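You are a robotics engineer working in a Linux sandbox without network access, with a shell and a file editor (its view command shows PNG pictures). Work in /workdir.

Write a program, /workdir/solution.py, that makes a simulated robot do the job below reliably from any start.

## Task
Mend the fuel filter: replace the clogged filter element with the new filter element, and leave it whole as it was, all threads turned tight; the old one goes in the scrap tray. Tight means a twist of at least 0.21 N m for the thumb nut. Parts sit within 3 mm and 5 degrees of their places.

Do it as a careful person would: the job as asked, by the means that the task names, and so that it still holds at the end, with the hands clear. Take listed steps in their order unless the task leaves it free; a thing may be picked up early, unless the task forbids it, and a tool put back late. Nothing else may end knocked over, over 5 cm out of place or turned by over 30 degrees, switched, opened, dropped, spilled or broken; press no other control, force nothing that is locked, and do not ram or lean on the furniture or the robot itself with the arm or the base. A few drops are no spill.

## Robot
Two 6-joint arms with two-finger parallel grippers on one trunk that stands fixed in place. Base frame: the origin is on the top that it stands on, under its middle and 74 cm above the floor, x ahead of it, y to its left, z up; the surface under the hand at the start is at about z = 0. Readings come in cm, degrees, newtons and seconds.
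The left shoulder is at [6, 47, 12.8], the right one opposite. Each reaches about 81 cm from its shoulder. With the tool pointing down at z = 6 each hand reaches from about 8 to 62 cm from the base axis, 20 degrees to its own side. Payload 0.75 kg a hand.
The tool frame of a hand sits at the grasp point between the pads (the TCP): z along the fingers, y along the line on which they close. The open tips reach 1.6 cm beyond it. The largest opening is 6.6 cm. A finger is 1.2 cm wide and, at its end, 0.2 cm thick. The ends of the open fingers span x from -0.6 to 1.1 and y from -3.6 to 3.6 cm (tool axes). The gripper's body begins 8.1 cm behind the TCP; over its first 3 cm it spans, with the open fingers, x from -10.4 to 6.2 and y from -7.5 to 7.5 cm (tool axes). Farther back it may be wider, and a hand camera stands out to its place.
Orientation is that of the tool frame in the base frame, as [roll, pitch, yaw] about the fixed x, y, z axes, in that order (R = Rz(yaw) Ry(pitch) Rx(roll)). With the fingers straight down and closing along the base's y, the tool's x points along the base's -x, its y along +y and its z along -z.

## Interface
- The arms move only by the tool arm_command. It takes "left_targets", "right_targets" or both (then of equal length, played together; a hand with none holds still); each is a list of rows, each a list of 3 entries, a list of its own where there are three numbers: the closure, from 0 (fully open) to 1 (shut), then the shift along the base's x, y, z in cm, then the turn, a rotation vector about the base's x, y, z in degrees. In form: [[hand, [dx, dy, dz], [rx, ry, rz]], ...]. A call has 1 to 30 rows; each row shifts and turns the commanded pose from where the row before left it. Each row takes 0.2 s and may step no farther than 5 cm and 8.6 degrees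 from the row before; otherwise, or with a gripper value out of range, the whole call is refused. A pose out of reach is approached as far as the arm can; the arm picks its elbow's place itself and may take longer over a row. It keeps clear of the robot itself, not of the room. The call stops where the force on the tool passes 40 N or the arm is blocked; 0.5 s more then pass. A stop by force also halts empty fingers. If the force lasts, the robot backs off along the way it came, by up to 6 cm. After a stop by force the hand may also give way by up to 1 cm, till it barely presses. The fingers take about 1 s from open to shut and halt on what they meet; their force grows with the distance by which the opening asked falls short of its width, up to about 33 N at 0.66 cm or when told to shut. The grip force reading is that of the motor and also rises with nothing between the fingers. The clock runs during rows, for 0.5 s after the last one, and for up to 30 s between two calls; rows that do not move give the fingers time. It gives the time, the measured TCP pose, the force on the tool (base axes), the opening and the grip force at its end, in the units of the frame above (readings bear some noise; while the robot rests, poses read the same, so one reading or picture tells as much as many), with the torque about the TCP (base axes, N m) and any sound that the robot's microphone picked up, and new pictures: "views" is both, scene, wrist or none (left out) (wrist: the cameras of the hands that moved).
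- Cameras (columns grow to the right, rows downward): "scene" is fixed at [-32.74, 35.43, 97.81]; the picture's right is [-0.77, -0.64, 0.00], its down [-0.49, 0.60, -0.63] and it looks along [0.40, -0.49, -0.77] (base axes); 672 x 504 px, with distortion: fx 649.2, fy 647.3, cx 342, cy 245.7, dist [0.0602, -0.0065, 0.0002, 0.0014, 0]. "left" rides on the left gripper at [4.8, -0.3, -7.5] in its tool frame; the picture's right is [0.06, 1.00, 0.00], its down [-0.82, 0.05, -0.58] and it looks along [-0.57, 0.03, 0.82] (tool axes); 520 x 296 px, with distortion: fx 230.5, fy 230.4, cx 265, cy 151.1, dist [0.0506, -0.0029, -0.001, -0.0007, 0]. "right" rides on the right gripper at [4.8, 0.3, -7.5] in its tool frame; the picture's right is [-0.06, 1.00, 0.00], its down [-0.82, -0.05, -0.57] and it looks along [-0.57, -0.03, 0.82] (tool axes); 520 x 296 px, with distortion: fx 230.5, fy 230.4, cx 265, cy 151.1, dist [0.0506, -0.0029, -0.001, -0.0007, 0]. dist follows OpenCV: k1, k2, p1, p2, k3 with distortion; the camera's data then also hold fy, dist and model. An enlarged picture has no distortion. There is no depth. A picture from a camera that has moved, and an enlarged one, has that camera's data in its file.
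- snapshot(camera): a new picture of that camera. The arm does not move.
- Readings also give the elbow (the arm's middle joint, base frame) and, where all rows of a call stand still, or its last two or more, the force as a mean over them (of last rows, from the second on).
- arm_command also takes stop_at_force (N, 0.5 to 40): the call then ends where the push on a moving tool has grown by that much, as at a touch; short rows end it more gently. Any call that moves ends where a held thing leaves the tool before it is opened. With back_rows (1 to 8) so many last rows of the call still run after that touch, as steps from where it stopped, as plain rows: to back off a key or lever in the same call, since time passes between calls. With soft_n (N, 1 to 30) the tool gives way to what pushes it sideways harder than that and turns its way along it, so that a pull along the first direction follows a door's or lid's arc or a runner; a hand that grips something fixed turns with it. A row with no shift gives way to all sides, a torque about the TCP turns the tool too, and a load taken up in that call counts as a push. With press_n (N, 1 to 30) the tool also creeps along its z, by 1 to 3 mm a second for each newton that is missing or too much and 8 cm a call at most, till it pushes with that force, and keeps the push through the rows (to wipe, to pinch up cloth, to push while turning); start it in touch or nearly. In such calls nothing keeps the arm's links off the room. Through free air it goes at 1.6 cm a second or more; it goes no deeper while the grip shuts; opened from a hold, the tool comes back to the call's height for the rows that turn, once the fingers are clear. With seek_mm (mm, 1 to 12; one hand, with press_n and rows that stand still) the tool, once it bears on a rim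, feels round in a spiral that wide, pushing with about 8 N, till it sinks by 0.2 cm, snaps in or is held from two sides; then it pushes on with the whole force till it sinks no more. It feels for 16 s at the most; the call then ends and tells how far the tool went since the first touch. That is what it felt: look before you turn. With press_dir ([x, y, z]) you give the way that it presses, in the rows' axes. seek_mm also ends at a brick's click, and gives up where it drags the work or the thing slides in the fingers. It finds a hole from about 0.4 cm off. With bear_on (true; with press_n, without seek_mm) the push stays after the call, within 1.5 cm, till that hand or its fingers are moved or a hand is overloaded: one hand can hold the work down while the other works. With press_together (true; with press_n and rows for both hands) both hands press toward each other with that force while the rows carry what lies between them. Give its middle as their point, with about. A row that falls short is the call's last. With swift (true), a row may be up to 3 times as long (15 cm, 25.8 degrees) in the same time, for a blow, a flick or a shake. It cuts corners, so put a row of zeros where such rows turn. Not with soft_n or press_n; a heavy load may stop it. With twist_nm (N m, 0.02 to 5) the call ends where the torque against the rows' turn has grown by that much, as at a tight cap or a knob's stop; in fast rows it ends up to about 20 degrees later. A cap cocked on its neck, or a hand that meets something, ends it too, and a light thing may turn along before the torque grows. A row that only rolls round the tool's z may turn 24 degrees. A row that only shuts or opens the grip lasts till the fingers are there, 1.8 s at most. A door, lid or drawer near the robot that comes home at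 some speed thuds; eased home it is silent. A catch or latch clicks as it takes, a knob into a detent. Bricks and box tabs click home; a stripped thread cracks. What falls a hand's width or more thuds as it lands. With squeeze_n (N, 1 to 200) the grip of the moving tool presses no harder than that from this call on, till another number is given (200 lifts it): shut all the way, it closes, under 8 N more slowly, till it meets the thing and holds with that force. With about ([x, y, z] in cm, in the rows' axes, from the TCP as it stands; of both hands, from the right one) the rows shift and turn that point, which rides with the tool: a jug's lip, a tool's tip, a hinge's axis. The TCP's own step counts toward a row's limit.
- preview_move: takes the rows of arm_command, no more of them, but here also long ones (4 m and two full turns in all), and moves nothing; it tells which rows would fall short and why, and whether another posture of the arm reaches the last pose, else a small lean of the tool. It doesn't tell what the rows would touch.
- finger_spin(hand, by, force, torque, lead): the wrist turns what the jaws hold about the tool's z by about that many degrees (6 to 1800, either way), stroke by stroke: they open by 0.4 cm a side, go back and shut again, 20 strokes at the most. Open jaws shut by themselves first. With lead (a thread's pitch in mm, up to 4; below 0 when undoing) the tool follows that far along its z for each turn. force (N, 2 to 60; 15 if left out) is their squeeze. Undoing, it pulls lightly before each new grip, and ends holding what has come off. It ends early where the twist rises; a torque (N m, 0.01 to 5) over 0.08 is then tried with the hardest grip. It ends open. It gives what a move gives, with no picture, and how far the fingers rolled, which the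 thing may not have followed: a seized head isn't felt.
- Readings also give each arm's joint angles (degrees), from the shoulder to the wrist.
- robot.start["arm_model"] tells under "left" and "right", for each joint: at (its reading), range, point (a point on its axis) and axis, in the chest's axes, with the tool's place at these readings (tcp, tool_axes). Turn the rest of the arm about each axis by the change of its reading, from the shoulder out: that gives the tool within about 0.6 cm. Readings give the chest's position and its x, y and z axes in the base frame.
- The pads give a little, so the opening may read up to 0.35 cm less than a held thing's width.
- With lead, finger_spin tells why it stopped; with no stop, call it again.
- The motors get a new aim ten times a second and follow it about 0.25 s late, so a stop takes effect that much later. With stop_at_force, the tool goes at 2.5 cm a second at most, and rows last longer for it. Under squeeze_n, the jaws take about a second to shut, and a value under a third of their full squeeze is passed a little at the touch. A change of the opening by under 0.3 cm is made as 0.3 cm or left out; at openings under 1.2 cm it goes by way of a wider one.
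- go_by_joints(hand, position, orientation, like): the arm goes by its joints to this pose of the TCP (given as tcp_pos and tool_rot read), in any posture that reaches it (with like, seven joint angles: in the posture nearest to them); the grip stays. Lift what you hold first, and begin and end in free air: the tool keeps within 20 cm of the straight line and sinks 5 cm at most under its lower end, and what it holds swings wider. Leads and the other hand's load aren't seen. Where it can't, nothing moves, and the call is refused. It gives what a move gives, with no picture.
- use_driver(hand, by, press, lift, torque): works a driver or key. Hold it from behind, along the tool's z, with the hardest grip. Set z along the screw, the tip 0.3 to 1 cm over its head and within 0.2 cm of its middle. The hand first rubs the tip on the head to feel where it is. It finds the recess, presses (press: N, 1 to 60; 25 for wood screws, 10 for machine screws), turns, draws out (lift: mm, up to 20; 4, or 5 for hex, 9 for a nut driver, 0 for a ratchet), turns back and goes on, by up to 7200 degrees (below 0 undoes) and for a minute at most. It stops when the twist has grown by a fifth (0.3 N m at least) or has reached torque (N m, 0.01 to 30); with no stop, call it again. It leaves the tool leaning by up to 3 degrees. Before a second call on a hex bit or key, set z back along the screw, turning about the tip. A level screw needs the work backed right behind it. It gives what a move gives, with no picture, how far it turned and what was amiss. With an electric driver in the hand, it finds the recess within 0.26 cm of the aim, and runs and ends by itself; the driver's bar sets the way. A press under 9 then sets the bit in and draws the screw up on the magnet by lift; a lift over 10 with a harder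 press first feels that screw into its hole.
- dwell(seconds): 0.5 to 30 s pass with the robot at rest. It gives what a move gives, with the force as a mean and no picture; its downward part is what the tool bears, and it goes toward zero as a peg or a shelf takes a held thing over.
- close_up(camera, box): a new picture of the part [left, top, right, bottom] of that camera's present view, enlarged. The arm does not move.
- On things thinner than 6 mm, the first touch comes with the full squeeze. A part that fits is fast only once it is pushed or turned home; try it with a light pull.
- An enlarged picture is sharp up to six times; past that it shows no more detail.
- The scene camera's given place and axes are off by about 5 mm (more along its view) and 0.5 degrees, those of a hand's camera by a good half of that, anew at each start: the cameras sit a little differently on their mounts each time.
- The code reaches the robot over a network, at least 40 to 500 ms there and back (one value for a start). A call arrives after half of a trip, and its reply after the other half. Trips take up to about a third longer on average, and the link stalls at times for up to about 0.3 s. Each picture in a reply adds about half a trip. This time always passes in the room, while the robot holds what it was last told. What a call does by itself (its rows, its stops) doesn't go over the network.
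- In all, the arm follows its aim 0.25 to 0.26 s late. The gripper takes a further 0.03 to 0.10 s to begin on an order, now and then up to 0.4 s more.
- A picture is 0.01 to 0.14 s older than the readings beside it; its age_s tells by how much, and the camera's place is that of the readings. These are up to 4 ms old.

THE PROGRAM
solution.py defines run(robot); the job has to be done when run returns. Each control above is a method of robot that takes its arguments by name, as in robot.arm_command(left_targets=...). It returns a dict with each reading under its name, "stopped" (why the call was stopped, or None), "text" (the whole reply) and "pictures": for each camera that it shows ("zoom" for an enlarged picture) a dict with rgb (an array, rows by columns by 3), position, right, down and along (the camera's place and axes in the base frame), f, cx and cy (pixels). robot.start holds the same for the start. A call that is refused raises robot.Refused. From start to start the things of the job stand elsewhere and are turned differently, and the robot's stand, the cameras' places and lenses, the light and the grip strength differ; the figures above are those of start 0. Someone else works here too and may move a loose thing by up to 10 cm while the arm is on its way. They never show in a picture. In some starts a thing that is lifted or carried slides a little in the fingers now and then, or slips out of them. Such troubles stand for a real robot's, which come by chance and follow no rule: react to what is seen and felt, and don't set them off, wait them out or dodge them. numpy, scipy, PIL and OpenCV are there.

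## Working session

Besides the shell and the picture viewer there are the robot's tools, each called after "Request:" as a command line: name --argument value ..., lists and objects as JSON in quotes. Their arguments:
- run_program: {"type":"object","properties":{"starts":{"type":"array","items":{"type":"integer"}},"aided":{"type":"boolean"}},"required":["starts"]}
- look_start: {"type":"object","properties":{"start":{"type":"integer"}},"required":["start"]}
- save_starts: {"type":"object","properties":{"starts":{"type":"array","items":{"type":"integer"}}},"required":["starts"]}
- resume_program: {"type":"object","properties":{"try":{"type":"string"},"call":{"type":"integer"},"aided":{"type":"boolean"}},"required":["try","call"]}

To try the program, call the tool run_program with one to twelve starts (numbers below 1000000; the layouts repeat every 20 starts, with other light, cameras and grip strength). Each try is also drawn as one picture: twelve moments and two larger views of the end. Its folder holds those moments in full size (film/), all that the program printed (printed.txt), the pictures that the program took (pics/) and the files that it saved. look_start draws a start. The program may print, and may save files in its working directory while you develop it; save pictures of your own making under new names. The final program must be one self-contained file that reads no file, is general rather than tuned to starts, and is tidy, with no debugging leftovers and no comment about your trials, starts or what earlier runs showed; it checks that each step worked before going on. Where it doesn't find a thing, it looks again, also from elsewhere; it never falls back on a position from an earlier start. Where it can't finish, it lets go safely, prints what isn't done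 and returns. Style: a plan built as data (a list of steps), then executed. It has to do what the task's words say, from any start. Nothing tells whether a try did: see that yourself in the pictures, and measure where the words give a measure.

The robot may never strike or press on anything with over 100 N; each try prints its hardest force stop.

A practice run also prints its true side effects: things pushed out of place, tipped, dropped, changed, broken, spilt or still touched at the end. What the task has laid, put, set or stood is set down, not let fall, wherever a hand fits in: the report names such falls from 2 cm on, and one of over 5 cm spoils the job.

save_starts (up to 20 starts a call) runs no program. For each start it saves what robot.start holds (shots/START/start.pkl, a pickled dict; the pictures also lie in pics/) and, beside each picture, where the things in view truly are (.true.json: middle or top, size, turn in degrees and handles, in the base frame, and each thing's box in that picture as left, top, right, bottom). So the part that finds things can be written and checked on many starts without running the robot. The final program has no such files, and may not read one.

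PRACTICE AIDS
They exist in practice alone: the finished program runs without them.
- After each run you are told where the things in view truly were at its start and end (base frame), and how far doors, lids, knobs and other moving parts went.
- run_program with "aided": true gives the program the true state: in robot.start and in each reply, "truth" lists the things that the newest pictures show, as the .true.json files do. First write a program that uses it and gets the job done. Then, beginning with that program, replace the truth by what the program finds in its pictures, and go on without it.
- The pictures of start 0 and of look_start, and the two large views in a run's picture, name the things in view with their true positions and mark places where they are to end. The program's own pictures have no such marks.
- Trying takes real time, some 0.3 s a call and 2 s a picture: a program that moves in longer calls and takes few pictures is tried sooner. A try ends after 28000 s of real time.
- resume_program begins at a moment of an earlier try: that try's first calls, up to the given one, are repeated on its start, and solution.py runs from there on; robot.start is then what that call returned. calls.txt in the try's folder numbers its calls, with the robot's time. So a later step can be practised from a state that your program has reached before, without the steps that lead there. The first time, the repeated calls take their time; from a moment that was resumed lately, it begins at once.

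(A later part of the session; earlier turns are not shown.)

```bash
cd /workdir && cat src/50_bench.py src/60_hand.py
```

```text
# ---------------------------------------------------------------- the things of the job

ON_FILTER, LOOSE, IN_HAND, LOST = range(4)
STUD_TOP, PLATE_TOP, TRAY_FLOOR, TRAY_TOP = 13.9, 0.62, 0.4, 3.5
TRAY_HALF = np.array([7.3, 6.3])
CRUISE = 10.0  # nothing passes over the table lower than this
BOARD, WALL = 14.0, 39.0  # this far behind the filter, the instruction board or the wall may be met
POLE = 4.5  # the hands keep this far from the axis of the robot's pole
PINCH = 1.2  # where the pads bear, along the tool's z

# hold is the part's pose in the tool frame, and tilt the angle between the hand and the part's axis: None if askew.
Grip = namedtuple("Grip", "hold width tilt opening", defaults=[OPEN_WIDTH])


def grips(height, width, tilts, aside=0.0):
    """The ways to pinch a part at a height. A slanting fingertip is drawn back, so that it reaches no deeper."""
    return [Grip(inv(hand_pose((0, aside, height + 0.38 * np.sin(np.radians(2 * abs(tilt)))), 0, tilt) @
                     shift(z=-PINCH)), width, tilt) for tilt in tilts]


class Part:
    """A loose part. Its pose is that of its foot, which rests at the height seat when on the filter.

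    leans are the angles at which it can rest on the table, and perches the heights at which the filter can catch it.
    makeshifts are grips that serve only to get it out of a tight corner.
    """

    def __init__(self, name, shape, pieces, seat, leans, perches, grips, makeshifts=()):
        self.name, self.shape, self.pieces, self.seat = name, shape, pieces, seat
        self.leans, self.perches, self.grips, self.makeshifts = leans, perches, grips, makeshifts
        self.state, self.pose, self.reversible = ON_FILTER, None, 180 not in leans
        self.play = 1.3 if shape is NUT else 0.5  # how far over its seat it is still on the filter
        self.centre = shift(z=shape.height / 2)
        self.upright = next(grip for grip in grips if grip.tilt == 0)

    def bulk(self, margin=0.0):
        radius, height = self.shape.radius + margin, self.shape.height + margin
        return np.vstack([drum(radius, -margin, height), drum(radius / 2, -margin, height)])

    def middle(self, pose):
        return (pose @ self.centre)[:3, 3]

    def pivot(self, pose):
        """The base's axes at the part's middle, in the part's frame."""
        return inv(pose) @ shift(*self.middle(pose))

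    def alike(self, pose, yaws):
        """Poses in which the part looks the same: end for end, or spun about its axis, to these yaws if it stands."""
        axis = pose[:3, 2]
        if abs(axis[2]) > 0.85:
            ways = [heading(yaw) for yaw in yaws]
        else:
            ways = [side * UP + slope * np.cross(axis, UP) for side in (1, -1) for slope in (0, 0.25, -0.25, 0.5, -0.5)]
        return np.array([frame(np.c_[np.cross(y, z), y, z], self.middle(pose)) @ inv(self.centre)
                         for z in ([axis, -axis] if self.reversible else [axis]) for y in unit(np.cross(z, ways))])

    def postures(self, lean, step):
        """The part at rest at this lean, its middle over the origin, turned round in steps."""
        pose = turn(y=lean) @ inv(self.centre)
        radii, heights = self.shape.corners.T
        pose = shift(z=-apply(pose, np.c_[radii, 0 * radii, heights])[:, 2].min()) @ pose
        return [turn(z=yaw) @ pose for yaw in range(0, 180 if self.reversible else 360, step if lean % 180 else 360)]

    def rests(self, step):
        return [pose for lean in self.leans for pose in self.postures(lean, step)]


def make_parts():
    slants = range(-70, 71, 10)
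    by_wall = [grip for side in (1, -1) for grip in grips(1.2, 0.4, (-160, -150, -140, 140, 150, 160, 180), 3.5 * side)]
    by_rim = grips(1.05, 3.1, range(-170, 181, 10))
    by_faces = [Grip(shift(z=PINCH) @ turn(x=side) @ turn(z=90) @ shift(z=-0.9), 1.75, 90) for side in (90, -90)]
    askew = [Grip(shift(z=PINCH) @ inv(hand_pose((0, 0, 0), yaw, tilt)) @ turn(y=90) @ shift(z=-0.9), 1.75, None)
             for yaw in range(0, 360, 15) for tilt in range(-30, 51, 10)]
    parts = {"nut": Part("thumb nut", NUT, NUT_PIECES, 12.6, (0, 90, 180), (13.2, 10.8), by_rim + by_faces,
                         [grip._replace(opening=4.8) for grip in by_rim + askew]),
             "cover": Part("cover", COVER, COVER_PIECES, 6.8, (0, 90, 139.4, 180), (6.8, 10.3),
                           grips(4.75, 3.1, slants) + by_wall),
             "old": Part("clogged element", OLD_ELEMENT, OLD_PIECES, 1.8, (0, 90), (1.8, 7.45),
                         grips(6.8, 5.3, range(-90, 91, 10))),
             "new": Part("new element", NEW_ELEMENT, NEW_PIECES, 1.8, (0, 90), (1.8, 7.45),
                         grips(6.8, 5.3, range(-90, 91, 10)))}
    parts["new"].state = LOST
    return parts


TRAY_WALL = Part("tray's wall", Lathe((0, TRAY_TOP, None), (0.3, TRAY_TOP, None), (0.3, 0, None)), [], 0, [0], [],
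                 grips(2.7, 0.2, range(-40, 41, 20)))


class Bench:
    """What is known of the table and of the things on it. The scene camera's gaze tells its front from its back."""

    def __init__(self, gaze):
        self.table, self.parts = Table(), make_parts()
        self.rear = -1 if gaze[0] < -0.1 else 1
        self.filter, self.tray, self.tray_home = None, None, None
        self.fixtures = [(0.0, 0.0, POLE, 8.0)]

    def fitted(self, but=None):
        """The filter as it stands: its shapes, each at its height."""
        return [(PLATE, 0), (BOWL, 0)] + [(part.shape, part.seat) for part in self.parts.values()
                                          if part.state == ON_FILTER and part is not but]

    def pieces(self):
        """The coloured pieces of all that is known, a little enlarged."""
        pieces = [(drum(radius + 1, 0, height) + (x, y, 0), BLACK) for x, y, radius, height in self.fixtures]
        pieces += [(apply(self.filter, points), colour) for points, colour in
                   ((block(6.8, 5.3, 0, 0.6), BLACK), (drum(4.1, 0, 7.5), BLACK), (block(7.2, 1.1, 2, 4.5), YELLOW))]
        for part in self.parts.values():
            if part.state in (ON_FILTER, LOOSE):
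                pose = part.pose if part.state == LOOSE else self.filter @ shift(z=part.seat)
                pieces += [(apply(pose, part.bulk(0.5)), colour) for _, colour in part.pieces]
        return pieces

    def behind(self, points):
        """How far points lie behind the filter."""
        return self.rear * (np.asarray(points)[..., 0] - self.filter[0, 3])

    def on_filter(self, place):
        return self.filter is not None and apart(place, self.filter) < 4.5 and place[2, 3] > 1.5

    def in_tray(self, point, margin=0.0):
        return self.tray is not None and (abs(apply(inv(self.tray), point)[:2]) < TRAY_HALF - margin).all()

    def fenced(self, points):
        """Whether the tray's wall stands between some of the points."""
        if self.tray is None:
            return False
        low = apply(inv(self.tray), points[points[:, 2] < TRAY_TOP + 0.3])
        beyond = (abs(low[:, :2]) - TRAY_HALF).max(1)
        return (beyond < 0).any() and (beyond > 0).any()

    def floor(self, point):
        """The height of what lies under a point."""
        on_plate = (abs(apply(inv(self.filter), point)[:2]) < PLATE.HALF).all()
        return PLATE_TOP if on_plate else TRAY_FLOOR if self.in_tray(point) else 0.0

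    def obstacles(self, but=None, with_filter=True):
        """Upright cylinders round all that is known: x, y, radius, height."""
        rows = list(self.fixtures)
        if self.filter is not None and with_filter:
            rows += [(*self.filter[:2, 3], *size) for size in ((3.9, 10.9), (1.7, 14.4))]
            rows += [(*apply(self.filter, (x, 0, 0))[:2], 1.0, 4.5) for x in (-6, -4.5, 4.5, 6)]
        if self.tray is not None:
            wall = np.array([(a, b) for side in (1, -1) for along in np.linspace(-1, 1, 11)
                             for a, b in ((side, along), (along, side))]) * TRAY_HALF
            rows += [(*apply(self.tray, (x, y, 0))[:2], 0.5, TRAY_TOP) for x, y in wall]
        for part in self.parts.values():
            if part.state == LOOSE and part is not but:
                points = apply(part.pose, part.bulk())
                middle = points.mean(0)[:2]
                rows.append((*middle, norm(points[:, :2] - middle, axis=1).max(), points[:, 2].max()))
        return np.array(rows)

    def rise(self, points):
        """How far the points must rise to pass over everything, the board that leans behind the filter too."""
        rows, floors = self.obstacles(), np.full(len(points), CRUISE)
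        if self.filter is not None:
            floors = np.clip(1.6 * (self.behind(points) - 5), CRUISE, 28)
        near = norm(points[:, None, :2] - rows[:, :2], axis=2) < rows[:, 2] + 1.5
        return max(0.0, (np.maximum(np.where(near, rows[:, 3] + 1.5, 0).max(1), floors) - points[:, 2]).max())

    def risk(self, points):
        """How deep the points may be in unknown things, taken to slope up from the bare table's border."""
        return max(0.0, (1.5 * (2 - self.table.room(points)) - points[:, 2]).max())

    def free_spots(self, count=40, spacing=3.0, but=None):
        """Places to set a part down at: on bare table and near the filter, the best first."""
        points, rows, spots = self.table.grid[::3, ::3].reshape(-1, 3), self.obstacles(but), []
        room = np.minimum(self.table.room(points),
                          (norm(points[:, None, :2] - rows[:, :2], axis=2) - rows[:, 2] - 1).min(1))
        room = np.minimum(room, norm(points[:, :2] - (-6, 0), axis=1) - 11)
        cost = norm(points - self.filter[:3, 3], axis=1) - 4 * np.minimum(room, 7.5)
        for point in points[room > 4.5][np.argsort(cost[room > 4.5])]:
            if len(spots) < count and not self.in_tray(point) and all(norm(point - spot) > spacing for spot in spots):
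                spots.append(point)
        return [shift(*spot) for spot in spots]

    def resting_places(self, part):
        return [spot @ posture for spot in self.free_spots(5, 9) for posture in part.rests(45)]


def clearance(points, cylinders):
    """The least distance of the points from upright cylinders; below 0 inside one."""
    beside = norm(points[:, None, :2] - cylinders[:, :2], axis=2) - cylinders[:, 2]
    return np.maximum(beside, points[:, 2:] - cylinders[:, 3]).min()


def off_pole(points):
    """The level offsets of points from the robot's pole, which leans back from the origin."""
    return np.c_[points[:, 0] - 2.7 + 0.37 * np.maximum(points[:, 2], 7), points[:, 1]]


def trapped(points, shoulder):
    """Whether some of the points are behind the pole, and would meet it in a swing about the shoulder."""
    offsets, spokes = off_pole(points), points[:, :2] - shoulder[:2]
    gaps = norm(spokes - offsets, axis=1) - norm(spokes, axis=1)
    return ((offsets[:, 0] < 0) & (gaps < POLE + 2.5)).any()


def past_pole(points):
    """How far ahead the points must move to keep clear of the pole."""
    x, y = off_pole(points).T
    return max(0.0, np.where(abs(y) < POLE, np.sqrt(np.maximum(POLE ** 2 - y ** 2, 0)) - x, 0).max())


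# ---------------------------------------------------------------- hands

TOUCH = 5.0  # N
EASY, STRETCHED = 2.5, 0.9  # the reach that an arm keeps in hand: as a rule, and over a part as a last resort
Stance = namedtuple("Stance", "effort pose")


def standoff(part, hold):
    """The step back along the tool's z that frees the open fingers from a part."""
    return shift(z=apply(hold, part.bulk())[:, 2].min() - 3.2)


class Hand:
    """An arm with its camera, and what it holds."""

    def __init__(self, link, side, bench):
        self.bench, self.arm = bench, Arm(link, side)
        self.camera = Camera(link, self.arm)
        self.filter = None  # the filter's pose as this hand has measured it
        self.part, self.grip, self.hold = None, None, None
        self.barred = []  # the poses at which, or on the way to which, the arm was stopped
        bench.fixtures.append((*self.arm.shoulder[:2], 8.0, 14.0))

    # ---- moving

    def check(self, through, *goals):
        """Raise if the hand has lost what it held, or was stopped. It backs away from the robot's own body."""
        if self.part and (self.arm.emptied or self.arm.value("width") < self.grip.width - 1):
            raise Trouble(f"the {self.release(LOST).name} slipped out of the fingers")
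        if not through:
            self.barred += [pose for pose in (self.arm.pose(), *goals) if not self.bench.on_filter(pose)]
            if self.arm.hemmed_in:
                self.arm.play([shift(*1.5 * heading(bearing(self.arm.aim[:2, 3]))) @ self.arm.aim @ shift(z=-1.5)])
            raise Trouble(f"the {self.arm.side} arm was stopped")

    def move(self, goal, pace=1.0):
        self.check(self.arm.follow(straight([self.arm.pose(), goal], pace)), goal)

    def settle(self, goal, within=0.05):
        """Creep to a goal close by, in free air."""
        for _ in range(5):
            error = change(goal, self.arm.pose())
            if norm(error[:2]) < within and abs(error[2]) < 3 * within and norm(error[3:]) < 8 * within:
                return
            self.move(goal, 0.5)
            self.arm.learn()

    def bulk(self):
        return np.vstack([HAND, apply(self.hold, self.part.bulk()) if self.part else FINGER])

    def raised(self, pose):
        """The pose, lifted until the hand and its load pass over everything."""
        return shift(z=self.bench.rise(apply(pose, self.bulk()))) @ pose

    def travel(self, goal):
        """Go to a goal by way of a safe height, and round the pole."""
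        start = self.arm.pose()
        first, last = (pose if self.arm.solve(self.raised(pose)) is None else self.raised(pose)
                       for pose in (start, goal))
        way = self.arm.between(first, last)
        for _ in range(2):
            needs = [(past_pole(points), self.bench.rise(points)) for points in (apply(p, self.bulk()) for p in way)]
            way = [self.arm.swung(pose, *need) for pose, need in zip(way, maximum_filter1d(needs, 3, axis=0))]
        self.check(self.arm.follow(straight([start, first], 1.2) + straight([first, *way[1:-1], last], 2.6) +
                                   straight([last, goal], 1.2) + [goal]), goal)
        for allowed in (1.2, 2.5):
            if norm(change(goal, self.arm.pose()) / (1, 1, 1, 2, 2, 2)) < allowed:
                return
            self.check(self.arm.trim())
            if apart(goal, self.arm.pose()) < 4:
                self.move(goal)
        raise Trouble(f"the {self.arm.side} arm did not get to {goal[:3, 3].round(1)}")

    def park(self):
        goal = hand_pose((*(self.arm.shoulder[:2] + (22, 0)), 32), 0)
        if apart(self.arm.pose(), goal) > 6 or self.arm.pose()[2, 3] < 28:
            self.travel(goal)

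    def advance(self, goal, way=-UP, beyond=0.0):
        """Go in small steps along way to goal and on by beyond, until the tool bears on something.
< truncated lines 288-336 >
...s[0, :3, 3]), self.bench.on_filter(poses[0]), []
        obstacles, retreat = self.bench.obstacles(part, not on_filter), standoff(part, grip.hold) @ shift(z=-2)
        swept = np.vstack([apply(retreat @ shift(z=z), PALM) for z in (0, 2)])
        for tool in tools:
            tilt, roll, points = 180 - lean(tool), abs(wrap(facing - yaw_of(tool))), apply(tool, bulk)
            gap = min(clearance(points, obstacles), norm(off_pole(points), axis=1).min() - POLE - 0.4,
                      clearance(apply(tool, swept), obstacles) - 1.2)
            if gap > -0.5 and (part is TRAY_WALL or not self.bench.fenced(points)):
                risk = 4 * max(0, 1.5 - gap) + 40 * max(0, -gap) + (0 if on_filter else self.bench.risk(points))
                risk += 20 * trapped(points, self.arm.shoulder)
                options.append(Stance(tilt / 10 + (tilt / 25) ** 2 + roll / 40 + risk, tool))
        for spare, (effort, tool) in product((EASY, STRETCHED), sorted(options, key=lambda option: option.effort)):
            lift = self.bench.rise(apply(tool, np.vstack([HAND, apply(grip.hold, part.bulk())])))
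            if all(self.reaches(pose, spare, bulk) for pose in (tool, shift(z=lift) @ tool, tool @ retreat)):
                return Stance(effort + 12 * (EASY - spare), tool)
        return None

    # ---- looking

    def watch(self, target, *args, **kwargs):
        """Go to a vantage over a point."""
        pose = self.vantage(target, *args, **kwargs)
        if pose is None:
            raise Trouble(f"the {self.arm.side} hand cannot look at {np.round(target)}")
        self.travel(pose)

    def look(self, points=None):
        """A picture, enlarged on the points if any are given, without what the hand holds."""
        view = self.camera.look() if points is None else self.camera.look_at(points)
        if self.part:
            view.blank(apply(self.arm.pose() @ self.hold, self.part.bulk(0.3)))
        return view

    def calibrate(self):
        """Measure the arm's errors and the filter's place, by looking at the filter from several sides."""
        guess, model = self.bench.filter, self.bench.fitted()
        self.arm.grip(OPEN_WIDTH)
        self.watch((guess @ PIVOT)[:3, 3], 9, 17)
        view = self.look()
        tries = [fit(view, model, guess @ turn(z=yaw), (2, 2, 1, 5, 5, 8), PIVOT, search=5, reach=0.8)
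                 for yaw in range(-90, 90, 12)]
        found = max(tries, key=lambda found: found.support * found.count)
        if found.support < 0.45:
            raise Trouble("the filter is not where it seemed to be")
        calibration = Calibration(self.arm, shift(*guess[:3, 3]) @ turn(z=yaw_of(found.pose)))
        calibration.add_filter(view, found)
        for back, above, roll in ((7, 14, 0), (3, 10, 70), (3, 10, -70), (0, 8, 0)):
            self.watch((calibration.filter @ PIVOT)[:3, 3], back, above, roll)
            view = self.look(around(calibration.filter, 6.5, 0, 15))
            found = fit(view, model, calibration.filter, (0.8, 0.8, 0.8, 3, 3, 4), PIVOT, search=1.5, reach=0.5)
            if found.support < 0.45:
                raise Trouble("the filter could not be measured")
            calibration.add_filter(view, found)
            if not roll:
                view = self.camera.look_at(around(self.arm.pose(), 4.5, 0, 1.6), fingers=True)
                found = fit(view, [(finger_edges(self.arm.value("width")), 0)], self.arm.pose(),
                            (0.3, 0.3, 0.3, 0.4, 0.4, 0.4), shift(), search=0.5, reach=0.3)
                if found.support > 0.4:
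                    calibration.add_fingers(view, found)
        self.filter = self.bench.filter = calibration.filter

    def hiders(self, part):
        """The shapes that may hide some of a part, each with its pose."""
        return [(shape, self.filter @ shift(z=z)) for shape, z in self.bench.fitted(but=part)]

    def inspect(self, part, near):
        """Look from three sides for a part near a point, on the filter if the point is. True if it is there."""
        part.state, perched, views = LOST, self.bench.on_filter(shift(*near)), []
        for roll in (80, 0, -80):
            self.watch(near, roll=roll)
            views.append(self.look(apply(shift(*near) @ inv(part.centre), part.bulk(4.5 if perched else 4))))
        if perched:
            spots = [self.filter @ shift(z=z) for z in part.perches]
        else:
            seen = [match for view in views for match in matches(view, part.pieces, part.rests(45),
                                                                 self.bench.pieces(), near[:2] - 3.3, near[:2] + 3.2)]
            middles = [part.middle(match.pose) for match in distinct(seen)[:2]]
            spots = [shift(*middle[:2], self.bench.floor(middle)) for middle in middles]

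        def ranked(guesses):
            found = [judge(views, part, guess, perched, self.hiders(part)) for guess in guesses]
            return sorted(found, key=lambda match: -match.score)

        def best_of(postures):
            rough = ranked(spot @ posture for spot in spots for posture in postures)
            return ranked(match.pose for match in rough[:6])[0] if spots else Match(0, None)

        best = best_of([shift()] if perched else part.rests(20))
        if best.score < 0.6:  # it may lean or hang on something
            propped = best_of([pose for slant in range(15, 181, 15) for pose in part.postures(slant, 30)])
            best = propped if propped.score > max(best.score, 0.4) + 0.15 else best
        if best.score > 0.4:
            off_seat = inv(self.filter @ shift(z=part.seat)) @ best.pose
            on_stud = norm(off_seat[:2, 3]) < 0.7 and -0.5 < off_seat[2, 3] < part.play and lean(off_seat) < 12
            part.state, part.pose = ON_FILTER if on_stud else LOOSE, best.pose
        return best.score > 0.4

    def measure(self, part, doubt):
        """Correct the pose of a part that rests within doubt cm of where it is thought to be. True if it does."""
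        view = self.look(apply(part.pose, part.bulk(doubt + 0.7)))
        tries = [fit(view, [(part.shape, 0)], part.pose, (doubt, doubt, 0.2, 1.5, 1.5, 5), part.pivot(part.pose),
                     search=search, others=self.hiders(part)) for search in (doubt / 3, doubt)]
        found = max(tries, key=lambda found: found.support)
        if found.support > 0.38:
            swung = turn(z=change(part.pose, found.pose)[5])
            part.pose = shift(*part.middle(found.pose)) @ swung @ shift(*-part.middle(part.pose)) @ part.pose
        return found.support > 0.38

    def measure_hold(self):
        """Look how the part sits in the fingers. It may have slid down, or swung about the pads."""
        part, tool = self.part, self.arm.pose()
        pose, pads = tool @ self.hold, inv(self.hold) @ shift(z=PINCH)
        view = self.camera.look_at(apply(pose, part.bulk(1.0)))
        tries = {(slid, swung): fit(view, [(part.shape, 0)], shift(z=-slid) @ pose @ pads @ turn(y=swung) @ inv(pads),
                                    (0.4, 0.1, 0.4, 1.0, 5, 1.0), pads, search=1.0)
                 for slid, swung in product((0, 1.2), (0, -12, 12))}
        found = tries[max(tries, key=lambda moves: tries[moves].support - 0.1 * np.count_nonzero(moves))]
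        if found.support > 0.4:
            self.hold = inv(tool) @ found.pose

    def seated(self, part):
        """Look whether a part sits on the filter as it should."""
        top = shift(z=part.shape.height)
        for roll in (0, 60):
            self.watch((self.filter @ PIVOT)[:3, 3], 5, 11, roll)
            view, rest = self.look(around(self.filter, 6, 0, 15)), self.bench.fitted(but=part)
            whole = fit(view, rest, self.filter, (0.3, 0.3, 0.2, 0.4, 0.4, 1), PIVOT, search=0.5,
                        others=[(part.shape, self.filter @ shift(z=part.seat))]).pose
            seat = whole @ shift(z=part.seat)
            found = fit(view, [(part.shape, 0)], seat, (0.1, 0.1, 0.6, 2, 2, 0.1), top,
                        others=[(shape, whole @ shift(z=z)) for shape, z in rest])
            error = inv(seat @ top) @ found.pose @ top
            if found.support > 0.35 and norm(error[:3, 3]) < 0.3 and lean(error) < 5:
                return True
        return False

    # ---- taking and putting

    def approach(self, part, grip, **choice):
        """Bring the open fingers round a part."""
        self.arm.grip(grip.opening)
        if part.state == ON_FILTER:
            part.pose = self.filter @ shift(z=part.seat)
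        stance = self.stance(part, self.alike(part, part.pose, **choice), grip)
        if stance is None:
            raise Trouble(f"the {self.arm.side} hand cannot get at the {part.name}")
        part.pose, back = stance.pose @ grip.hold, standoff(part, grip.hold)

        def aim(doubt):
            if part.state == LOOSE and not self.measure(part, doubt):
                part.state = LOST
                raise Trouble(f"the {part.name} is not where it was")
            return part.pose @ inv(grip.hold)

        self.travel(stance.pose @ back @ shift(z=-2))
        self.check(self.arm.trim())
        goal = aim(2.5)
        self.move(goal @ back)
        self.settle(goal @ back, 0.1)
        goal = aim(0.8)
        short = self.advance(goal, goal[:3, 2])
        if short is None:
            self.settle(aim(0.6))
        elif short < 0.6:
            self.move(goal @ shift(z=-short - 0.2))
        else:
            tips = apply(self.arm.pose(), [(0, side * (grip.opening / 2 + 0.1), 1.6) for side in (1, -1)])
            self.bench.fixtures += [(x, y, 0.45, z + 0.5) for x, y, z in tips]
            self.move(goal @ back)
            part.state = LOST
            raise Trouble(f"the fingers met something on their way to the {part.name}")

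    def shut_on(self, part, grip):
        if not -0.45 < self.arm.grip(0) - grip.width < (2 if grip.tilt is None else 0.45):
            self.arm.grip(grip.opening)
            part.state = LOST
            raise Trouble(f"the fingers did not close on the {part.name} as they should")

    def lift(self, part, grip):
        """Lift the part that the fingers are shut on."""
        self.part, self.grip, self.hold, part.state = part, grip, grip.hold, IN_HAND
        self.move(self.raised(self.arm.pose()), 0.5)

    def take(self, part, grip):
        self.approach(part, grip)
        self.shut_on(part, grip)
        self.lift(part, grip)

    def offer(self, place, entry, **choice):
        """Bring the held part to entry cm over a place. Returns the tool pose that puts it there."""
        stance = self.stance(self.part, self.alike(self.part, place, **choice), self.grip)
        if stance is None:
            raise Trouble(f"the {self.arm.side} hand cannot bring the {self.part.name} to its place")
        target = stance.pose @ self.grip.hold
        self.travel(shift(z=entry + 1.2) @ target @ inv(self.hold))
        self.check(self.arm.trim())
        self.measure_hold()
        self.settle(shift(z=entry) @ target @ inv(self.hold))
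        return target

    def insert(self, target, entry, depth):
        """Lower the held part along the stud until it bears within depth of its target; try aside where it catches."""
        for aside in [(0, 0)] + [size * heading(angle)[:2] for size in (0.17, 0.32) for angle in range(0, 360, 72)]:
            goal = shift(*aside) @ target @ inv(self.hold)
            self.settle(shift(z=entry) @ goal)
            height = self.advance(goal, beyond=1.5)
            if height is not None and height < depth:
                return
            self.move(shift(z=entry + 0.5) @ goal, 0.5)
            self.measure_hold()
        self.grip = self.grip._replace(tilt=None)
        raise Trouble(f"the {self.part.name} does not go onto the stud")

    def set_down(self, place):
        """Set the held part down at a place."""
        part = self.part
        target = self.offer(place, 4.5 if self.bench.in_tray(place[:3, 3]) else 2.0)
        height = self.advance(target @ inv(self.hold), beyond=1.5)
        if height is not None and height > 0.9:
            self.bench.table.strike_out(place)
            raise Trouble(f"something is in the way where the {part.name} should go")
        self.let_go(LOST if height is None else LOOSE)
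        part.pose = shift(*(part.middle(part.pose) - part.middle(target))[:2]) @ target

    def release(self, state):
        """Open the fingers. Returns the part that they held."""
        part, self.part = self.part, None
        part.state, part.pose = state, self.arm.pose() @ self.hold
        self.arm.grip(OPEN_WIDTH)
        return part

    def let_go(self, state):
        """Stop pushing, open the fingers and draw them back from the part."""
        self.arm.relax()
        self.move(self.arm.pose() @ standoff(self.release(state), self.hold), 0.6)

    def tray_ways(self, goal):
        """The ways to slide the tray to a goal by one of its walls: a stance at each end."""
        walls = [shift(*TRAY_HALF * heading(yaw)[:2]) @ turn(z=yaw + side) @ shift(along)
                 for yaw, side, along in product(range(0, 360, 90), (90, -90), (0, 4, -4))]
        ways = [[self.stance(TRAY_WALL, np.array([place @ wall]), grip) for place in (self.bench.tray, goal)]
                for wall, grip in product(walls, TRAY_WALL.grips)]
        return [way for way in ways if all(way)]

    def slide(self, start, end):
        """Pinch a thin wall at one tool pose, and let go of it at another."""
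        back = shift(z=-6)
        self.arm.grip(4.5)
        self.travel(start @ back)
        if self.advance(start, start[:3, 2]) is None:
            self.arm.grip(0)
            self.move(end, 0.5)
            self.arm.relax()
            self.arm.grip(3.0)
        self.move(self.arm.pose() @ back)
        self.arm.grip(OPEN_WIDTH)


def judge(views, part, guess, perched, hiders):
    """Fit a guess at a part's pose to each view. It scores by the edges in the best two, and by how they agree."""
    freedom, search = ((2, 2, 0.05, 8, 8, 1), 3.5) if perched else ((2, 2, 0.05, 2, 2, 15), 2.0)
    fits = [(fit(view, [(part.shape, 0)], guess, freedom, part.pivot(guess), search, 0.6, hiders), view.eye)
            for view in views]
    fits = sorted(fits, key=lambda pair: -pair[0].support * min(pair[0].count, 30))[:2]
    pose, eyes = fits[0][0].pose, [eye for _, eye in fits]
    across = [np.eye(3) - np.outer(ray, ray) for ray in (unit(part.middle(found.pose) - eye) for found, eye in fits)]
    middle = np.linalg.solve(sum(across) + 1e-3 * np.eye(3),
                             sum(a @ eye for a, eye in zip(across, eyes)) + 1e-3 * part.middle(pose))
    gap, rise = 2 * norm(across[0] @ (middle - eyes[0])), middle[2] - part.middle(guess)[2]
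    support = np.mean([found.support for found, _ in fits])
    score = support / (1 + (gap / 1.2) ** 2 + (rise / (2.5 if perched else 1.2)) ** 2)
    return Match(score, shift(*middle - part.middle(pose) - (not perched) * rise * UP) @ pose)
```

```bash
cd /workdir && cat src/70_job.py
```

```text
# ---------------------------------------------------------------- the job

TURNED = [turn(z=yaw) for yaw in range(0, 180, 15)]
MOST_MOVES = 6


class Job:
    """The steps of the job. Each may be run again after a Trouble, and goes on from how things stand."""

    def __init__(self, robot):
        link = Link(robot)
        self.scene = Camera(link)
        self.bench = Bench(self.scene.lens["along"])
        self.hands = [Hand(link, side, self.bench) for side in ("left", "right")]
        self.main, self.thread = None, None

    def make_way(self, hand=None):
        """Park all hands but this one."""
        for other in self.hands:
            if other is not hand:
                other.park()

    def use(self, hand):
        """Get a hand ready for fine work."""
        self.make_way(hand)
        if hand.filter is None:
            hand.calibrate()
        return hand

    def nearest(self, point):
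        """The hand that holds something; else a measured one that is near enough; else the nearer one."""
        def rank(hand):
            distance = norm(point[:2] - hand.arm.shoulder[:2])
            return hand.part is None, hand.filter is None or distance > 63, distance

        return min(self.hands, key=rank)

    # ---- finding

    def round_filter(self):
        """Pictures of the table on all sides of the filter."""
        for back, roll in ((6, 90), (6, -90), (24, 0)):
            self.use(self.main).watch(self.bench.filter[:3, 3], back, 27, roll)
            yield self.main.look()

    def from_above(self, place):
        """A picture of the table round a place, if a hand can take one."""
        hand = self.use(self.nearest(place[:3, 3]))
        if hand.vantage((*place[:2, 3], 0), 10, 22) is not None:
            hand.watch((*place[:2, 3], 0), 10, 22)
            yield hand.look()

    def outlooks(self, near=None):
        """Pictures of the table from ever more places."""
        if near is not None:
            yield from self.from_above(near)
        self.make_way()
        yield self.scene.look()
        if self.main:
            yield from self.round_filter()
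        for (radius, angle), hand in product(((28, 85), (40, 50), (28, 0)), self.hands):
            yaw = -angle * np.sign(hand.arm.shoulder[1])
            for roll in (110, 0, -110):
                self.make_way(hand)
                hand.travel(hand_pose(hand.arm.shoulder * (1, 1, 0) + radius * heading(yaw) + 31 * UP, yaw + roll))
                yield hand.look()
            yield self.scene.look()

    def find_filter(self):
        for view in self.outlooks():
            found = matches(view, FILTER_PIECES, TURNED[::2])
            if found and found[0].score > 0.45:
                self.bench.filter = found[0].pose
                try:
                    self.main = self.use(self.nearest(self.bench.filter[:3, 3]))
                except Trouble as trouble:
                    print(f"Looking for the filter again: {trouble}")
                    continue
                self.thread = Thread(self.main, self.bench.parts["nut"])
                if view.pose is self.scene.stand:
                    self.scene.correct(*(apply(pose, (0, 0, 7)) for pose in (found[0].pose, self.bench.filter)))
                    view.pose = self.scene.stand
                    self.bench.table.add(view)
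                return
        raise Trouble("the filter was not found")

    def map_table(self):
        for view in self.round_filter():
            self.bench.table.add(view)

    def sees_tray(self, view):
        found = [match for match in matches(view, TRAY_PIECES, TURNED) if match.score > 0.38]
        if found:
            self.bench.tray = found[0].pose
        return bool(found)

    def find_tray(self):
        """Find the tray, and measure its pose from above."""
        bench = self.bench
        for view in self.outlooks(bench.tray):
            if self.sees_tray(view) and any(map(self.sees_tray, self.from_above(bench.tray))):
                if bench.tray_home is None:
                    bench.tray_home = bench.tray
                return
        raise Trouble("the scrap tray was not found")

    def clues(self, part):
        """The points at which a lost part may be. Faint ones, and those that may be on the board, come last."""
        bench, later = self.bench, []
        perch = apply(bench.filter, (0, 0, part.seat + part.shape.height / 2))
        if part.pose is not None and apart(part.pose, bench.filter) < 12:
            yield perch
        for view in self.outlooks(part.pose):
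            found = [Match(match.score - 0.04 * np.clip(-bench.table.room(match.pose[:3, 3]), 0, 5), match.pose)
                     for match in matches(view, part.pieces, part.rests(45), bench.pieces())]
            good = [match for match in distinct(found) if match.score > 0.4 and bench.behind(match.pose[:3, 3]) < BOARD]
            yield from [part.middle(match.pose) for match in good[:2]]
            later += found
        yield perch
        yield from [part.middle(match.pose) for match in distinct(later)[:12]]

    def sees_part(self, part, near):
        hand = self.nearest(near)
        try:
            return hand.vantage(near) is not None and self.use(hand).inspect(part, near)
        except Trouble as trouble:
            print(f"Looking elsewhere for the {part.name}: {trouble}")
            return False

    def find(self, key):
        """Look for a part until a hand has seen it from close by."""
        part, tried = self.bench.parts[key], []
        part.state = LOST
        for near in self.clues(part):
            if all(norm(near - other) > 2.5 for other in tried):
                tried.append(near)
                if self.sees_part(part, near):
                    if apart(part.pose, self.bench.tray) < 17:  # it may have fallen against the tray
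                        self.find_tray()
                    return
        raise Trouble(f"the {part.name} was not found")

    # ---- moving parts

    def next_move(self, part, goals, suits, used):
        """The hand, grip and place of the first move on the easiest way that brings a part to one of the goals.

        The last move is made with a hand and a grip that suit. Before that, the part may be set down and taken anew,
        at stops that are the same wherever it lies, so that each move goes on with the way; but at none already used.
        """
        holds = [(hand, grip) for hand in self.hands for grip in part.grips]

        def efforts(place):
            poses = {hand: hand.alike(part, place) for hand in self.hands}
            stances = [hand.stance(part, poses[hand], grip) for hand, grip in holds]
            return [stance.effort + (hand.filter is None) / 2 if stance else np.inf
                    for stance, (hand, _) in zip(stances, holds)]

        if part.state == IN_HAND:
            holds = [(hand, hand.grip) for hand in self.hands if hand.part is part] + holds
            table = [[0] + [np.inf] * (len(holds) - 1)]
        else:
            table = [efforts(part.pose if part.state == LOOSE else self.bench.filter @ shift(z=part.seat))]
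        table += [np.where([suits(*hold) for hold in holds], efforts(goal), np.inf) for goal in goals]
        places = [None] + goals
        if np.min(np.add(table[0], table[1:])) > 14:
            postures = [pose for lean in (0, 90) for pose in part.postures(lean, 45)]
            stops = [spot @ posture for spot in self.bench.free_spots(5, 9, but=part) for posture in postures]
            stops = [stop for stop in stops if not any(np.allclose(stop, other) for other in used)]
            table, places = table + [efforts(stop) for stop in stops], places + stops
        pairs = np.array(table)[:, None] + np.array(table)
        totals, nexts, _ = dijkstra(pairs.min(2) + 8, indices=range(1, len(goals) + 1), min_only=True,
                                    return_predecessors=True)
        if np.isinf(totals[0]):
            return self.makeshift_move(part)
        return *holds[pairs[0, nexts[0]].argmin()], places[nexts[0]]

    def makeshift_move(self, part):
        """A hand, a grip and a free place for a part that lies where no proper grip gets at it."""
        stops = self.bench.resting_places(part)
        ways = [(hand.stance(part, hand.alike(part, part.pose), grip), hand, grip)
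                for hand, grip in product(self.hands, part.makeshifts) if part.state == LOOSE]
        for stance, hand, grip in sorted((way for way in ways if way[0]), key=lambda way: way[0].effort):
            for stop in stops:
                there = hand.stance(part, hand.alike(part, stop), grip)
                if there and there.effort < stance.effort + 3:
                    return hand, grip, stop
        raise Trouble(f"no hand can move the {part.name}")

    def fetch(self, key, goals, suits=lambda hand, grip: True):
        """Get a part into a hand so that it can be put at one of the goals(). Returns that hand and that goal."""
        part, used = self.bench.parts[key], []
        for _ in range(MOST_MOVES):
            if part.state == LOST:
                self.find(key)
            if key == "nut":
                self.unscrew()
            places = goals()
            hand, grip, place = self.next_move(part, places, suits, used)
            measured = hand.filter is not None
            self.use(hand)
            if not measured:
                continue
            if part.state != IN_HAND:
                hand.take(part, grip)
            if any(place is goal for goal in places):
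                return hand, place
            used.append(place)
            hand.set_down(place)
            hand.inspect(part, part.middle(part.pose))
        raise Trouble(f"the {part.name} could not be brought into the right grip")

    # ---- the steps

    def unscrew(self):
        if self.bench.parts["nut"].state == ON_FILTER:
            self.use(self.main)
            self.thread.undo()

    def set_aside(self, key):
        part, main = self.bench.parts[key], self.main

        def handy_spot():
            for spot in self.bench.free_spots():
                if 20 < norm(spot[:2, 3] - main.arm.shoulder[:2]) < 50:
                    if main.stance(part, main.alike(part, spot, range(-45, 46, 15)), part.upright):
                        return [spot]
            raise Trouble(f"there is no room for the {part.name}")

        if part.state == LOST:
            self.find(key)
        if part.state != LOOSE or self.bench.on_filter(part.pose) or self.bench.in_tray(part.middle(part.pose)):
            hand, spot = self.fetch(key, handy_spot)
            hand.set_down(spot)
            if part.state == LOST or not hand.measure(part, 1.0):
                part.state = LOST
                raise Trouble(f"the {part.name} is not where it was set down")

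    def scrap(self, key):
        part = self.bench.parts[key]

        def tray_spots():
            spots = [self.bench.tray @ shift(x, 0, TRAY_FLOOR) for x in (0, 1.5, -1.5)]
            return spots + [spots[0] @ pose for pose in part.postures(90, 90)]

        def scrapped():
            return part.state == LOOSE and self.bench.in_tray(part.middle(part.pose), 2.0)

        self.find_tray()
        try:
            hand, spot = self.fetch(key, tray_spots)
        except Trouble:
            if scrapped():
                return
            raise
        hand.set_down(spot)
        self.find_tray()
        if not hand.measure(part, 2.0):
            self.find(key)
        if not scrapped():
            raise Trouble(f"the {part.name} is not in the tray")

    def mount(self, key):
        part = self.bench.parts[key]
        hand, _ = self.fetch(key, lambda: [self.bench.filter @ shift(z=part.seat)],
                             lambda hand, grip: grip.tilt in range(31))
        entry = STUD_TOP + 0.8 - part.seat
        hand.insert(hand.offer(hand.filter @ shift(z=part.seat), entry), entry, 0.55)
        hand.let_go(ON_FILTER)
        if not hand.seated(part):
            part.state = LOST
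            raise Trouble(f"the {part.name} does not sit as it should")

    def start_nut(self):
        self.fetch("nut", lambda: [self.bench.filter @ shift(z=STUD_TOP)],
                   lambda hand, grip: hand is self.main and grip.tilt == 0)
        self.thread.start()

    def tighten(self):
        nut = self.bench.parts["nut"]
        if nut.state != ON_FILTER:
            self.start_nut()
        if apart(self.main.arm.pose(), self.main.filter) > 1:
            self.main.approach(nut, nut.upright, rolls=[0])
        self.thread.do_up()
        self.main.arm.grip(OPEN_WIDTH)
        if not self.main.seated(nut):
            raise Trouble("the thumb nut is not down on the cover")

    def put_tray_back(self):
        """Draw the tray back to its place if a falling part has pushed it."""
        bench = self.bench
        for _ in range(3):
            self.find_tray()
            swung = wrap(4 * change(bench.tray, bench.tray_home)[5]) / 4
            if apart(bench.tray, bench.tray_home) < 3.2 and abs(swung) < 25:
                return
            self.find("old")
            goal = frame(bench.tray[:3, :3], bench.tray_home[:3, 3]) @ turn(z=swung)
            ways = [(hand, *way) for hand in self.hands for way in hand.tray_ways(goal)]
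            if ways:
                hand, start, end = min(ways, key=lambda way: way[1].effort + way[2].effort)
                self.use(hand).slide(start.pose, end.pose)
        raise Trouble("the scrap tray is out of place")

    def empty_hands(self):
        for key, part in self.bench.parts.items():
            if part.state == IN_HAND:
                hand, place = self.fetch(key, lambda: self.bench.resting_places(part))
                hand.set_down(place)

    def withdraw(self):
        for hand in self.hands:
            if not hand.part:
                hand.arm.grip(OPEN_WIDTH)
                hand.park()


Step = namedtuple("Step", "title action parts", defaults=[()])

PLAN = [
    Step("find and measure the filter", Job.find_filter),
    Step("look for free room on the table", Job.map_table),
    Step("find the scrap tray", Job.find_tray),
    Step("find the new element", Job.find, ["new"]),
    Step("unscrew the thumb nut", Job.unscrew),
    Step("set the thumb nut aside", Job.set_aside, ["nut"]),
    Step("set the cover aside", Job.set_aside, ["cover"]),
    Step("put the clogged element in the scrap tray", Job.scrap, ["old"]),
    Step("put the new element in", Job.mount, ["new"]),
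    Step("put the cover on", Job.mount, ["cover"]),
    Step("start the thumb nut on its thread", Job.start_nut),
    Step("turn the thumb nut tight", Job.tighten),
    Step("see that the scrap tray is in its place", Job.put_tray_back),
]
ENDING = [
    Step("set down what the hands hold", Job.empty_hands),
    Step("take the hands away", Job.withdraw),
]
ATTEMPTS = 8


def carry_out(job, step):
    for _ in range(ATTEMPTS):
        try:
            step.action(job, *step.parts)
            return True
        except (Trouble, ValueError) as trouble:
            print(f"{step.title}: {trouble}")
    return False


def run(robot):
    job, left = Job(robot), list(PLAN)
    while left and carry_out(job, left[0]):
        left.pop(0)
    left += [step for step in ENDING if not carry_out(job, step)]
    if left:
        print("Not done:", "; ".join(step.title for step in left))
    else:
        print("Done: the filter is whole and tight with the new element, and the old one is in the scrap tray.")
```

```bash
cd /workdir && sed -n 76,135p src/60_hand.py; cat src/35_finding.py
```

```text
        if apart(self.arm.pose(), goal) > 6 or self.arm.pose()[2, 3] < 28:
            self.travel(goal)

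    def advance(self, goal, way=-UP, beyond=0.0):
        """Go in small steps along way to goal and on by beyond, until the tool bears on something.

        Returns how far short of the goal it was held up, or None.
        """
        def short():
            return (goal - self.arm.pose())[:3, 3] @ way

        pushes, length = [], short() + beyond
        for left in np.linspace(length, 0, int(abs(length) / 0.4) + 2)[1:]:
            self.check(self.arm.follow([shift(*(beyond - left) * way) @ goal]))
            pushes.append(-self.arm.value("contact_force") @ way)
            if pushes[-1] - np.median(pushes[-6:-1] or pushes) > TOUCH:
                return short()
            self.arm.learn()
        return short() if short() > 0.7 else None

    # ---- choosing poses

    def reaches(self, pose, spare=EASY, bulk=HAND):
        points = apply(pose, bulk)
        if self.arm.spare(pose) < spare or past_pole(points) or self.bench.behind(points).max() > WALL:
            return False
        if any(norm(change(pose, other) / (4, 4, 4, 30, 30, 30)) < 1 for other in self.barred):
            return False
        joints = self.arm.solve(pose)
        return joints is not None and self.arm.leeway(joints) > 8

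    def vantage(self, target, back=9.0, above=18.0, roll=0.0):
        """A pose from which the camera looks down on a point, tilted no more than the reach calls for; or None."""
        for share in (1, 0.5, 0):
            for tilt in (0, 10, 20, 30, 40):
                pose = self.raised(shift(*target) @ turn(z=self.arm.facing(target)) @ turn(y=-tilt) @
                                   turn(z=-share * roll) @ hand_pose((-back, 0, above), 0))
                if self.reaches(pose) and not trapped(apply(pose, HAND), self.arm.shoulder):
                    return pose
        return None

    def alike(self, part, place, rolls=range(-135, 136, 15)):
        """The poses of a part at a place, spun about its axis by these rolls of the wrist."""
        return part.alike(place, self.arm.facing(place[:3, 3]) - np.array(rolls))

    def stance(self, part, poses, grip):
        """The handiest tool pose that grips a part so in one of these poses, which are all alike; or None."""
        tools, bulk = poses @ inv(grip.hold), hand_bulk(grip.opening)
        heights = tools[:, 2, :3] @ bulk.T + tools[:, 2, 3:]
        tools = tools[(tools[:, 2, 2] < -0.47) & (heights[:, :len(PALM)].min(1) > 1.2) & (heights.min(1) > 0.2)]
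        tools = [tool for tool in tools if self.arm.spare(tool) > EASY]
        if not tools:
            return None
        facing, on_filter, options = self.arm.facing(poses[0, :3, 3]), self.bench.on_filter(poses[0]), []
        obstacles, retreat = self.bench.obstacles(part, not on_filter), standoff(part, grip.hold) @ shift(z=-2)
        swept = np.vstack([apply(retreat @ shift(z=z), PALM) for z in (0, 2)])
        for tool in tools:
            tilt, roll, points = 180 - lean(tool), abs(wrap(facing - yaw_of(tool))), apply(tool, bulk)
            gap = min(clearance(points, obstacles), norm(off_pole(points), axis=1).min() - POLE - 0.4,
                      clearance(apply(tool, swept), obstacles) - 1.2)
# ---------------------------------------------------------------- finding things on the table

PLAIN, BLACK, YELLOW, RED, UNSEEN = range(5)
TABLE_LOW, TABLE_HIGH = np.array([-18.0, -72.0]), np.array([66.0, 72.0])


def drum(radius, low, high):
    """Points that enclose a cylinder."""
    angles = np.arange(16) * np.pi / 8
    return np.vstack([Lathe.spun((radius, z), angles) for z in (low, high)])


def block(x, y, low, high):
    return np.array([(a, b, z) for a in (-x, x) for b in (-y, y) for z in (low, high)])


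def table_grid(low, high, cell, z=0.0):
    x, y = np.meshgrid(*(np.arange(a, b, cell) for a, b in zip(low, high)), indexing="ij")
    return np.dstack([x, y, np.full_like(x, z)])


def top_view(view, image, grid, unseen):
    """What an image of the view shows at each point of a grid."""
    pixels = view.pixels(grid)
    ahead = view.depth(grid) > 0.55 * norm(grid - view.eye, axis=-1)
    values = cv2.remap(image, *pixels.astype(np.float32).transpose(2, 0, 1), cv2.INTER_NEAREST)
    return np.where(view.shows(pixels) & ahead, values, unseen).astype(np.uint8)


def balanced(view):
    """The picture's colours as shares of the bare table's."""
    grid = table_grid((0, -45), (40, 45), 1.0)
    seen = top_view(view, np.ones_like(view.blind), grid, 0) > 0
    colours = view.sample(view.colour, view.pixels(grid))[seen] if seen.sum() > 200 else view.colour.reshape(-1, 3)
    light = colours.mean(1)
    return view.colour / np.median(colours[light > 0.6 * np.percentile(light, 90)], axis=0)


def colour_classes(view):
    red, green, blue = balanced(view).transpose(2, 0, 1)
    reddish = (red > 1.3 * green + 0.08) & (red - green > 2.5 * (green - blue))
    yellowish = (red + green > 3.1 * blue + 0.08) & (red > 0.9 * green)
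    return np.select([reddish, yellowish, red + green + blue < 1.25], [RED, YELLOW, BLACK], PLAIN).astype(np.uint8)


def stencil(eye, pieces, pose, level, cell):
    """The colour classes of a thing and of a margin round it, as the eye sees them against a level."""
    outlines = []
    for points, colour in sorted(((apply(pose, points), colour) for points, colour in pieces),
                                 key=lambda piece: (piece[0].mean(0) - eye) @ pose[:3, 2] *
                                 np.sign((eye - pose[:3, 3]) @ pose[:3, 2])):
        cast = eye[:2] + (points[:, :2] - eye[:2]) * ((eye[2] - level) / (eye[2] - points[:, 2]))[:, None]
        outlines.append(((cast - pose[:2, 3]) / cell, colour))
    half = int(max(abs(points).max() for points, _ in outlines)) + 6
    image = np.full((2 * half + 1,) * 2, UNSEEN, np.uint8)
    for points, colour in outlines:
        cv2.fillConvexPoly(image, cv2.convexHull(((points[:, ::-1] + half) * 16).astype(np.int32)), colour, shift=4)
    distance = cv2.distanceTransform((image == UNSEEN).astype(np.uint8), cv2.DIST_L2, 3)
    return image, (distance > 1) & (distance < 4.5)


Match = namedtuple("Match", "score pose")


def matches(view, pieces, postures, known=(), low=TABLE_LOW, high=TABLE_HIGH):
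    """The places where a thing of these coloured pieces may be, best first, with a score up to 1.

    known are the pieces, in the base frame, of other things that must not be taken for it.
    """
    classes, colours, found = colour_classes(view), [colour for _, colour in pieces], []
    for points, colour in known:
        if colour in colours:
            view.paint(classes, points, UNSEEN)
    cell, reach = 0.3, 11
    for posture in postures:
        heights = np.vstack([apply(posture, points) for points, _ in pieces])[:, 2]
        if view.eye[2] < heights.max() + 6:
            continue
        level = heights.mean()
        tiles = table_grid(low + reach * cell, high + reach * cell, 2 * reach * cell)
        ground = top_view(view, classes, table_grid(low, high + 2 * reach * cell, cell, level), UNSEEN)
        coloured = cv2.dilate(np.uint8(np.isin(ground, colours)), np.ones((2 * reach + 1,) * 2))
        for index in np.argwhere(coloured[reach::2 * reach, reach::2 * reach][:len(tiles), :len(tiles[0])]):
            tile = shift(*tiles[tuple(index)]) @ posture
            image, margin = stencil(view.eye, pieces, tile, level, cell)
            span = (len(image) // 2 + reach) * cell
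            grid = table_grid(tile[:2, 3] - span, tile[:2, 3] + span + cell / 2, cell, level)
            seen = top_view(view, classes, grid, UNSEEN)
            tests = [(image == colour, seen == colour) for colour in set(colours)
                     if (image == colour).sum() > min(60, 0.2 * (image != UNSEEN).sum())]
            tests.append((margin, ~np.isin(seen, colours)))
            shares = [cv2.matchTemplate(np.float32(np.where(seen == UNSEEN, 0.4, right)),
                                        np.float32(where / where.sum()), cv2.TM_CCORR) for where, right in tests]
            scores = np.prod(np.maximum(shares, 0), axis=0) ** (2 / len(shares))
            best = np.unravel_index(scores.argmax(), scores.shape)
            found.append(Match(scores[best], shift(*(np.array(best) - reach) * cell) @ tile))
    return distinct(found)


def distinct(found):
    """The best matches that lie apart from each other."""
    kept = []
    for match in sorted(found, key=lambda match: -match.score):
        if match.score > 0.2 and all(norm(match.pose[:2, 3] - other.pose[:2, 3]) > 4 for other in kept):
            kept.append(match)
    return kept


FILTER_PIECES = [(block(6.5, 5, 0, 0.6), BLACK), (drum(3.7, 0.6, 10.8), BLACK),
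                 (drum(1.6, 10.8, 13.2), BLACK), (drum(1.6, 13.2, 14.4), YELLOW)]
NEW_PIECES = [(drum(2.7, 0, 0.3), BLACK), (drum(2.65, 0.3, 7.9), YELLOW), (drum(2.7, 7.9, 8.2), BLACK)]
OLD_PIECES = [(drum(2.7, 0, 8.2), BLACK)]
COVER_PIECES = [(drum(3.7, 0, 4), BLACK), (drum(1.6, 4, 5.8), BLACK)]
NUT_PIECES = [(drum(1.6, 0.5, 1.8), YELLOW)]
TRAY_PIECES = [(block(7.5, 6.5, 0, 3.5), RED)]


class Table:
    """Where the pictures have shown bare table."""

    CELL = 0.5

    def __init__(self):
        self.grid = table_grid(TABLE_LOW, TABLE_HIGH, self.CELL)
        self.bare = np.zeros(self.grid.shape[:2], np.uint8)
        self.rooms = np.zeros(self.bare.shape)

    def add(self, view):
        colour = balanced(view)
        light = colour.mean(2) + 0.01
        relief = cv2.morphologyEx(light, cv2.MORPH_GRADIENT, np.ones((3, 3)))
        even = (light > 0.5) & (np.ptp(colour, axis=2) < 0.13 * light) & (relief < 0.09 * light)
        seen = top_view(view, cv2.erode(np.uint8(even), np.ones((3, 3))), self.grid, 0)
        disc = cv2.getStructuringElement(cv2.MORPH_ELLIPSE, (11, 11))
        self.note(self.bare | cv2.morphologyEx(seen, cv2.MORPH_OPEN, disc))

    def strike_out(self, place):
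        self.note(self.bare & (norm(self.grid[..., :2] - place[:2, 3], axis=2) > 4))

    def note(self, bare):
        inside, outside = (cv2.distanceTransform(cells, cv2.DIST_L2, 5) for cells in (bare, 1 - bare))
        self.bare, self.rooms = bare, (inside - outside) * self.CELL

    def room(self, points):
        """How far each point is from the bare table's border; below 0 outside it."""
        index = ((np.asarray(points)[..., :2] - TABLE_LOW) / self.CELL).round().astype(int)
        index = np.clip(index, 0, np.array(self.bare.shape) - 1)
        return self.rooms[index[..., 0], index[..., 1]]
```

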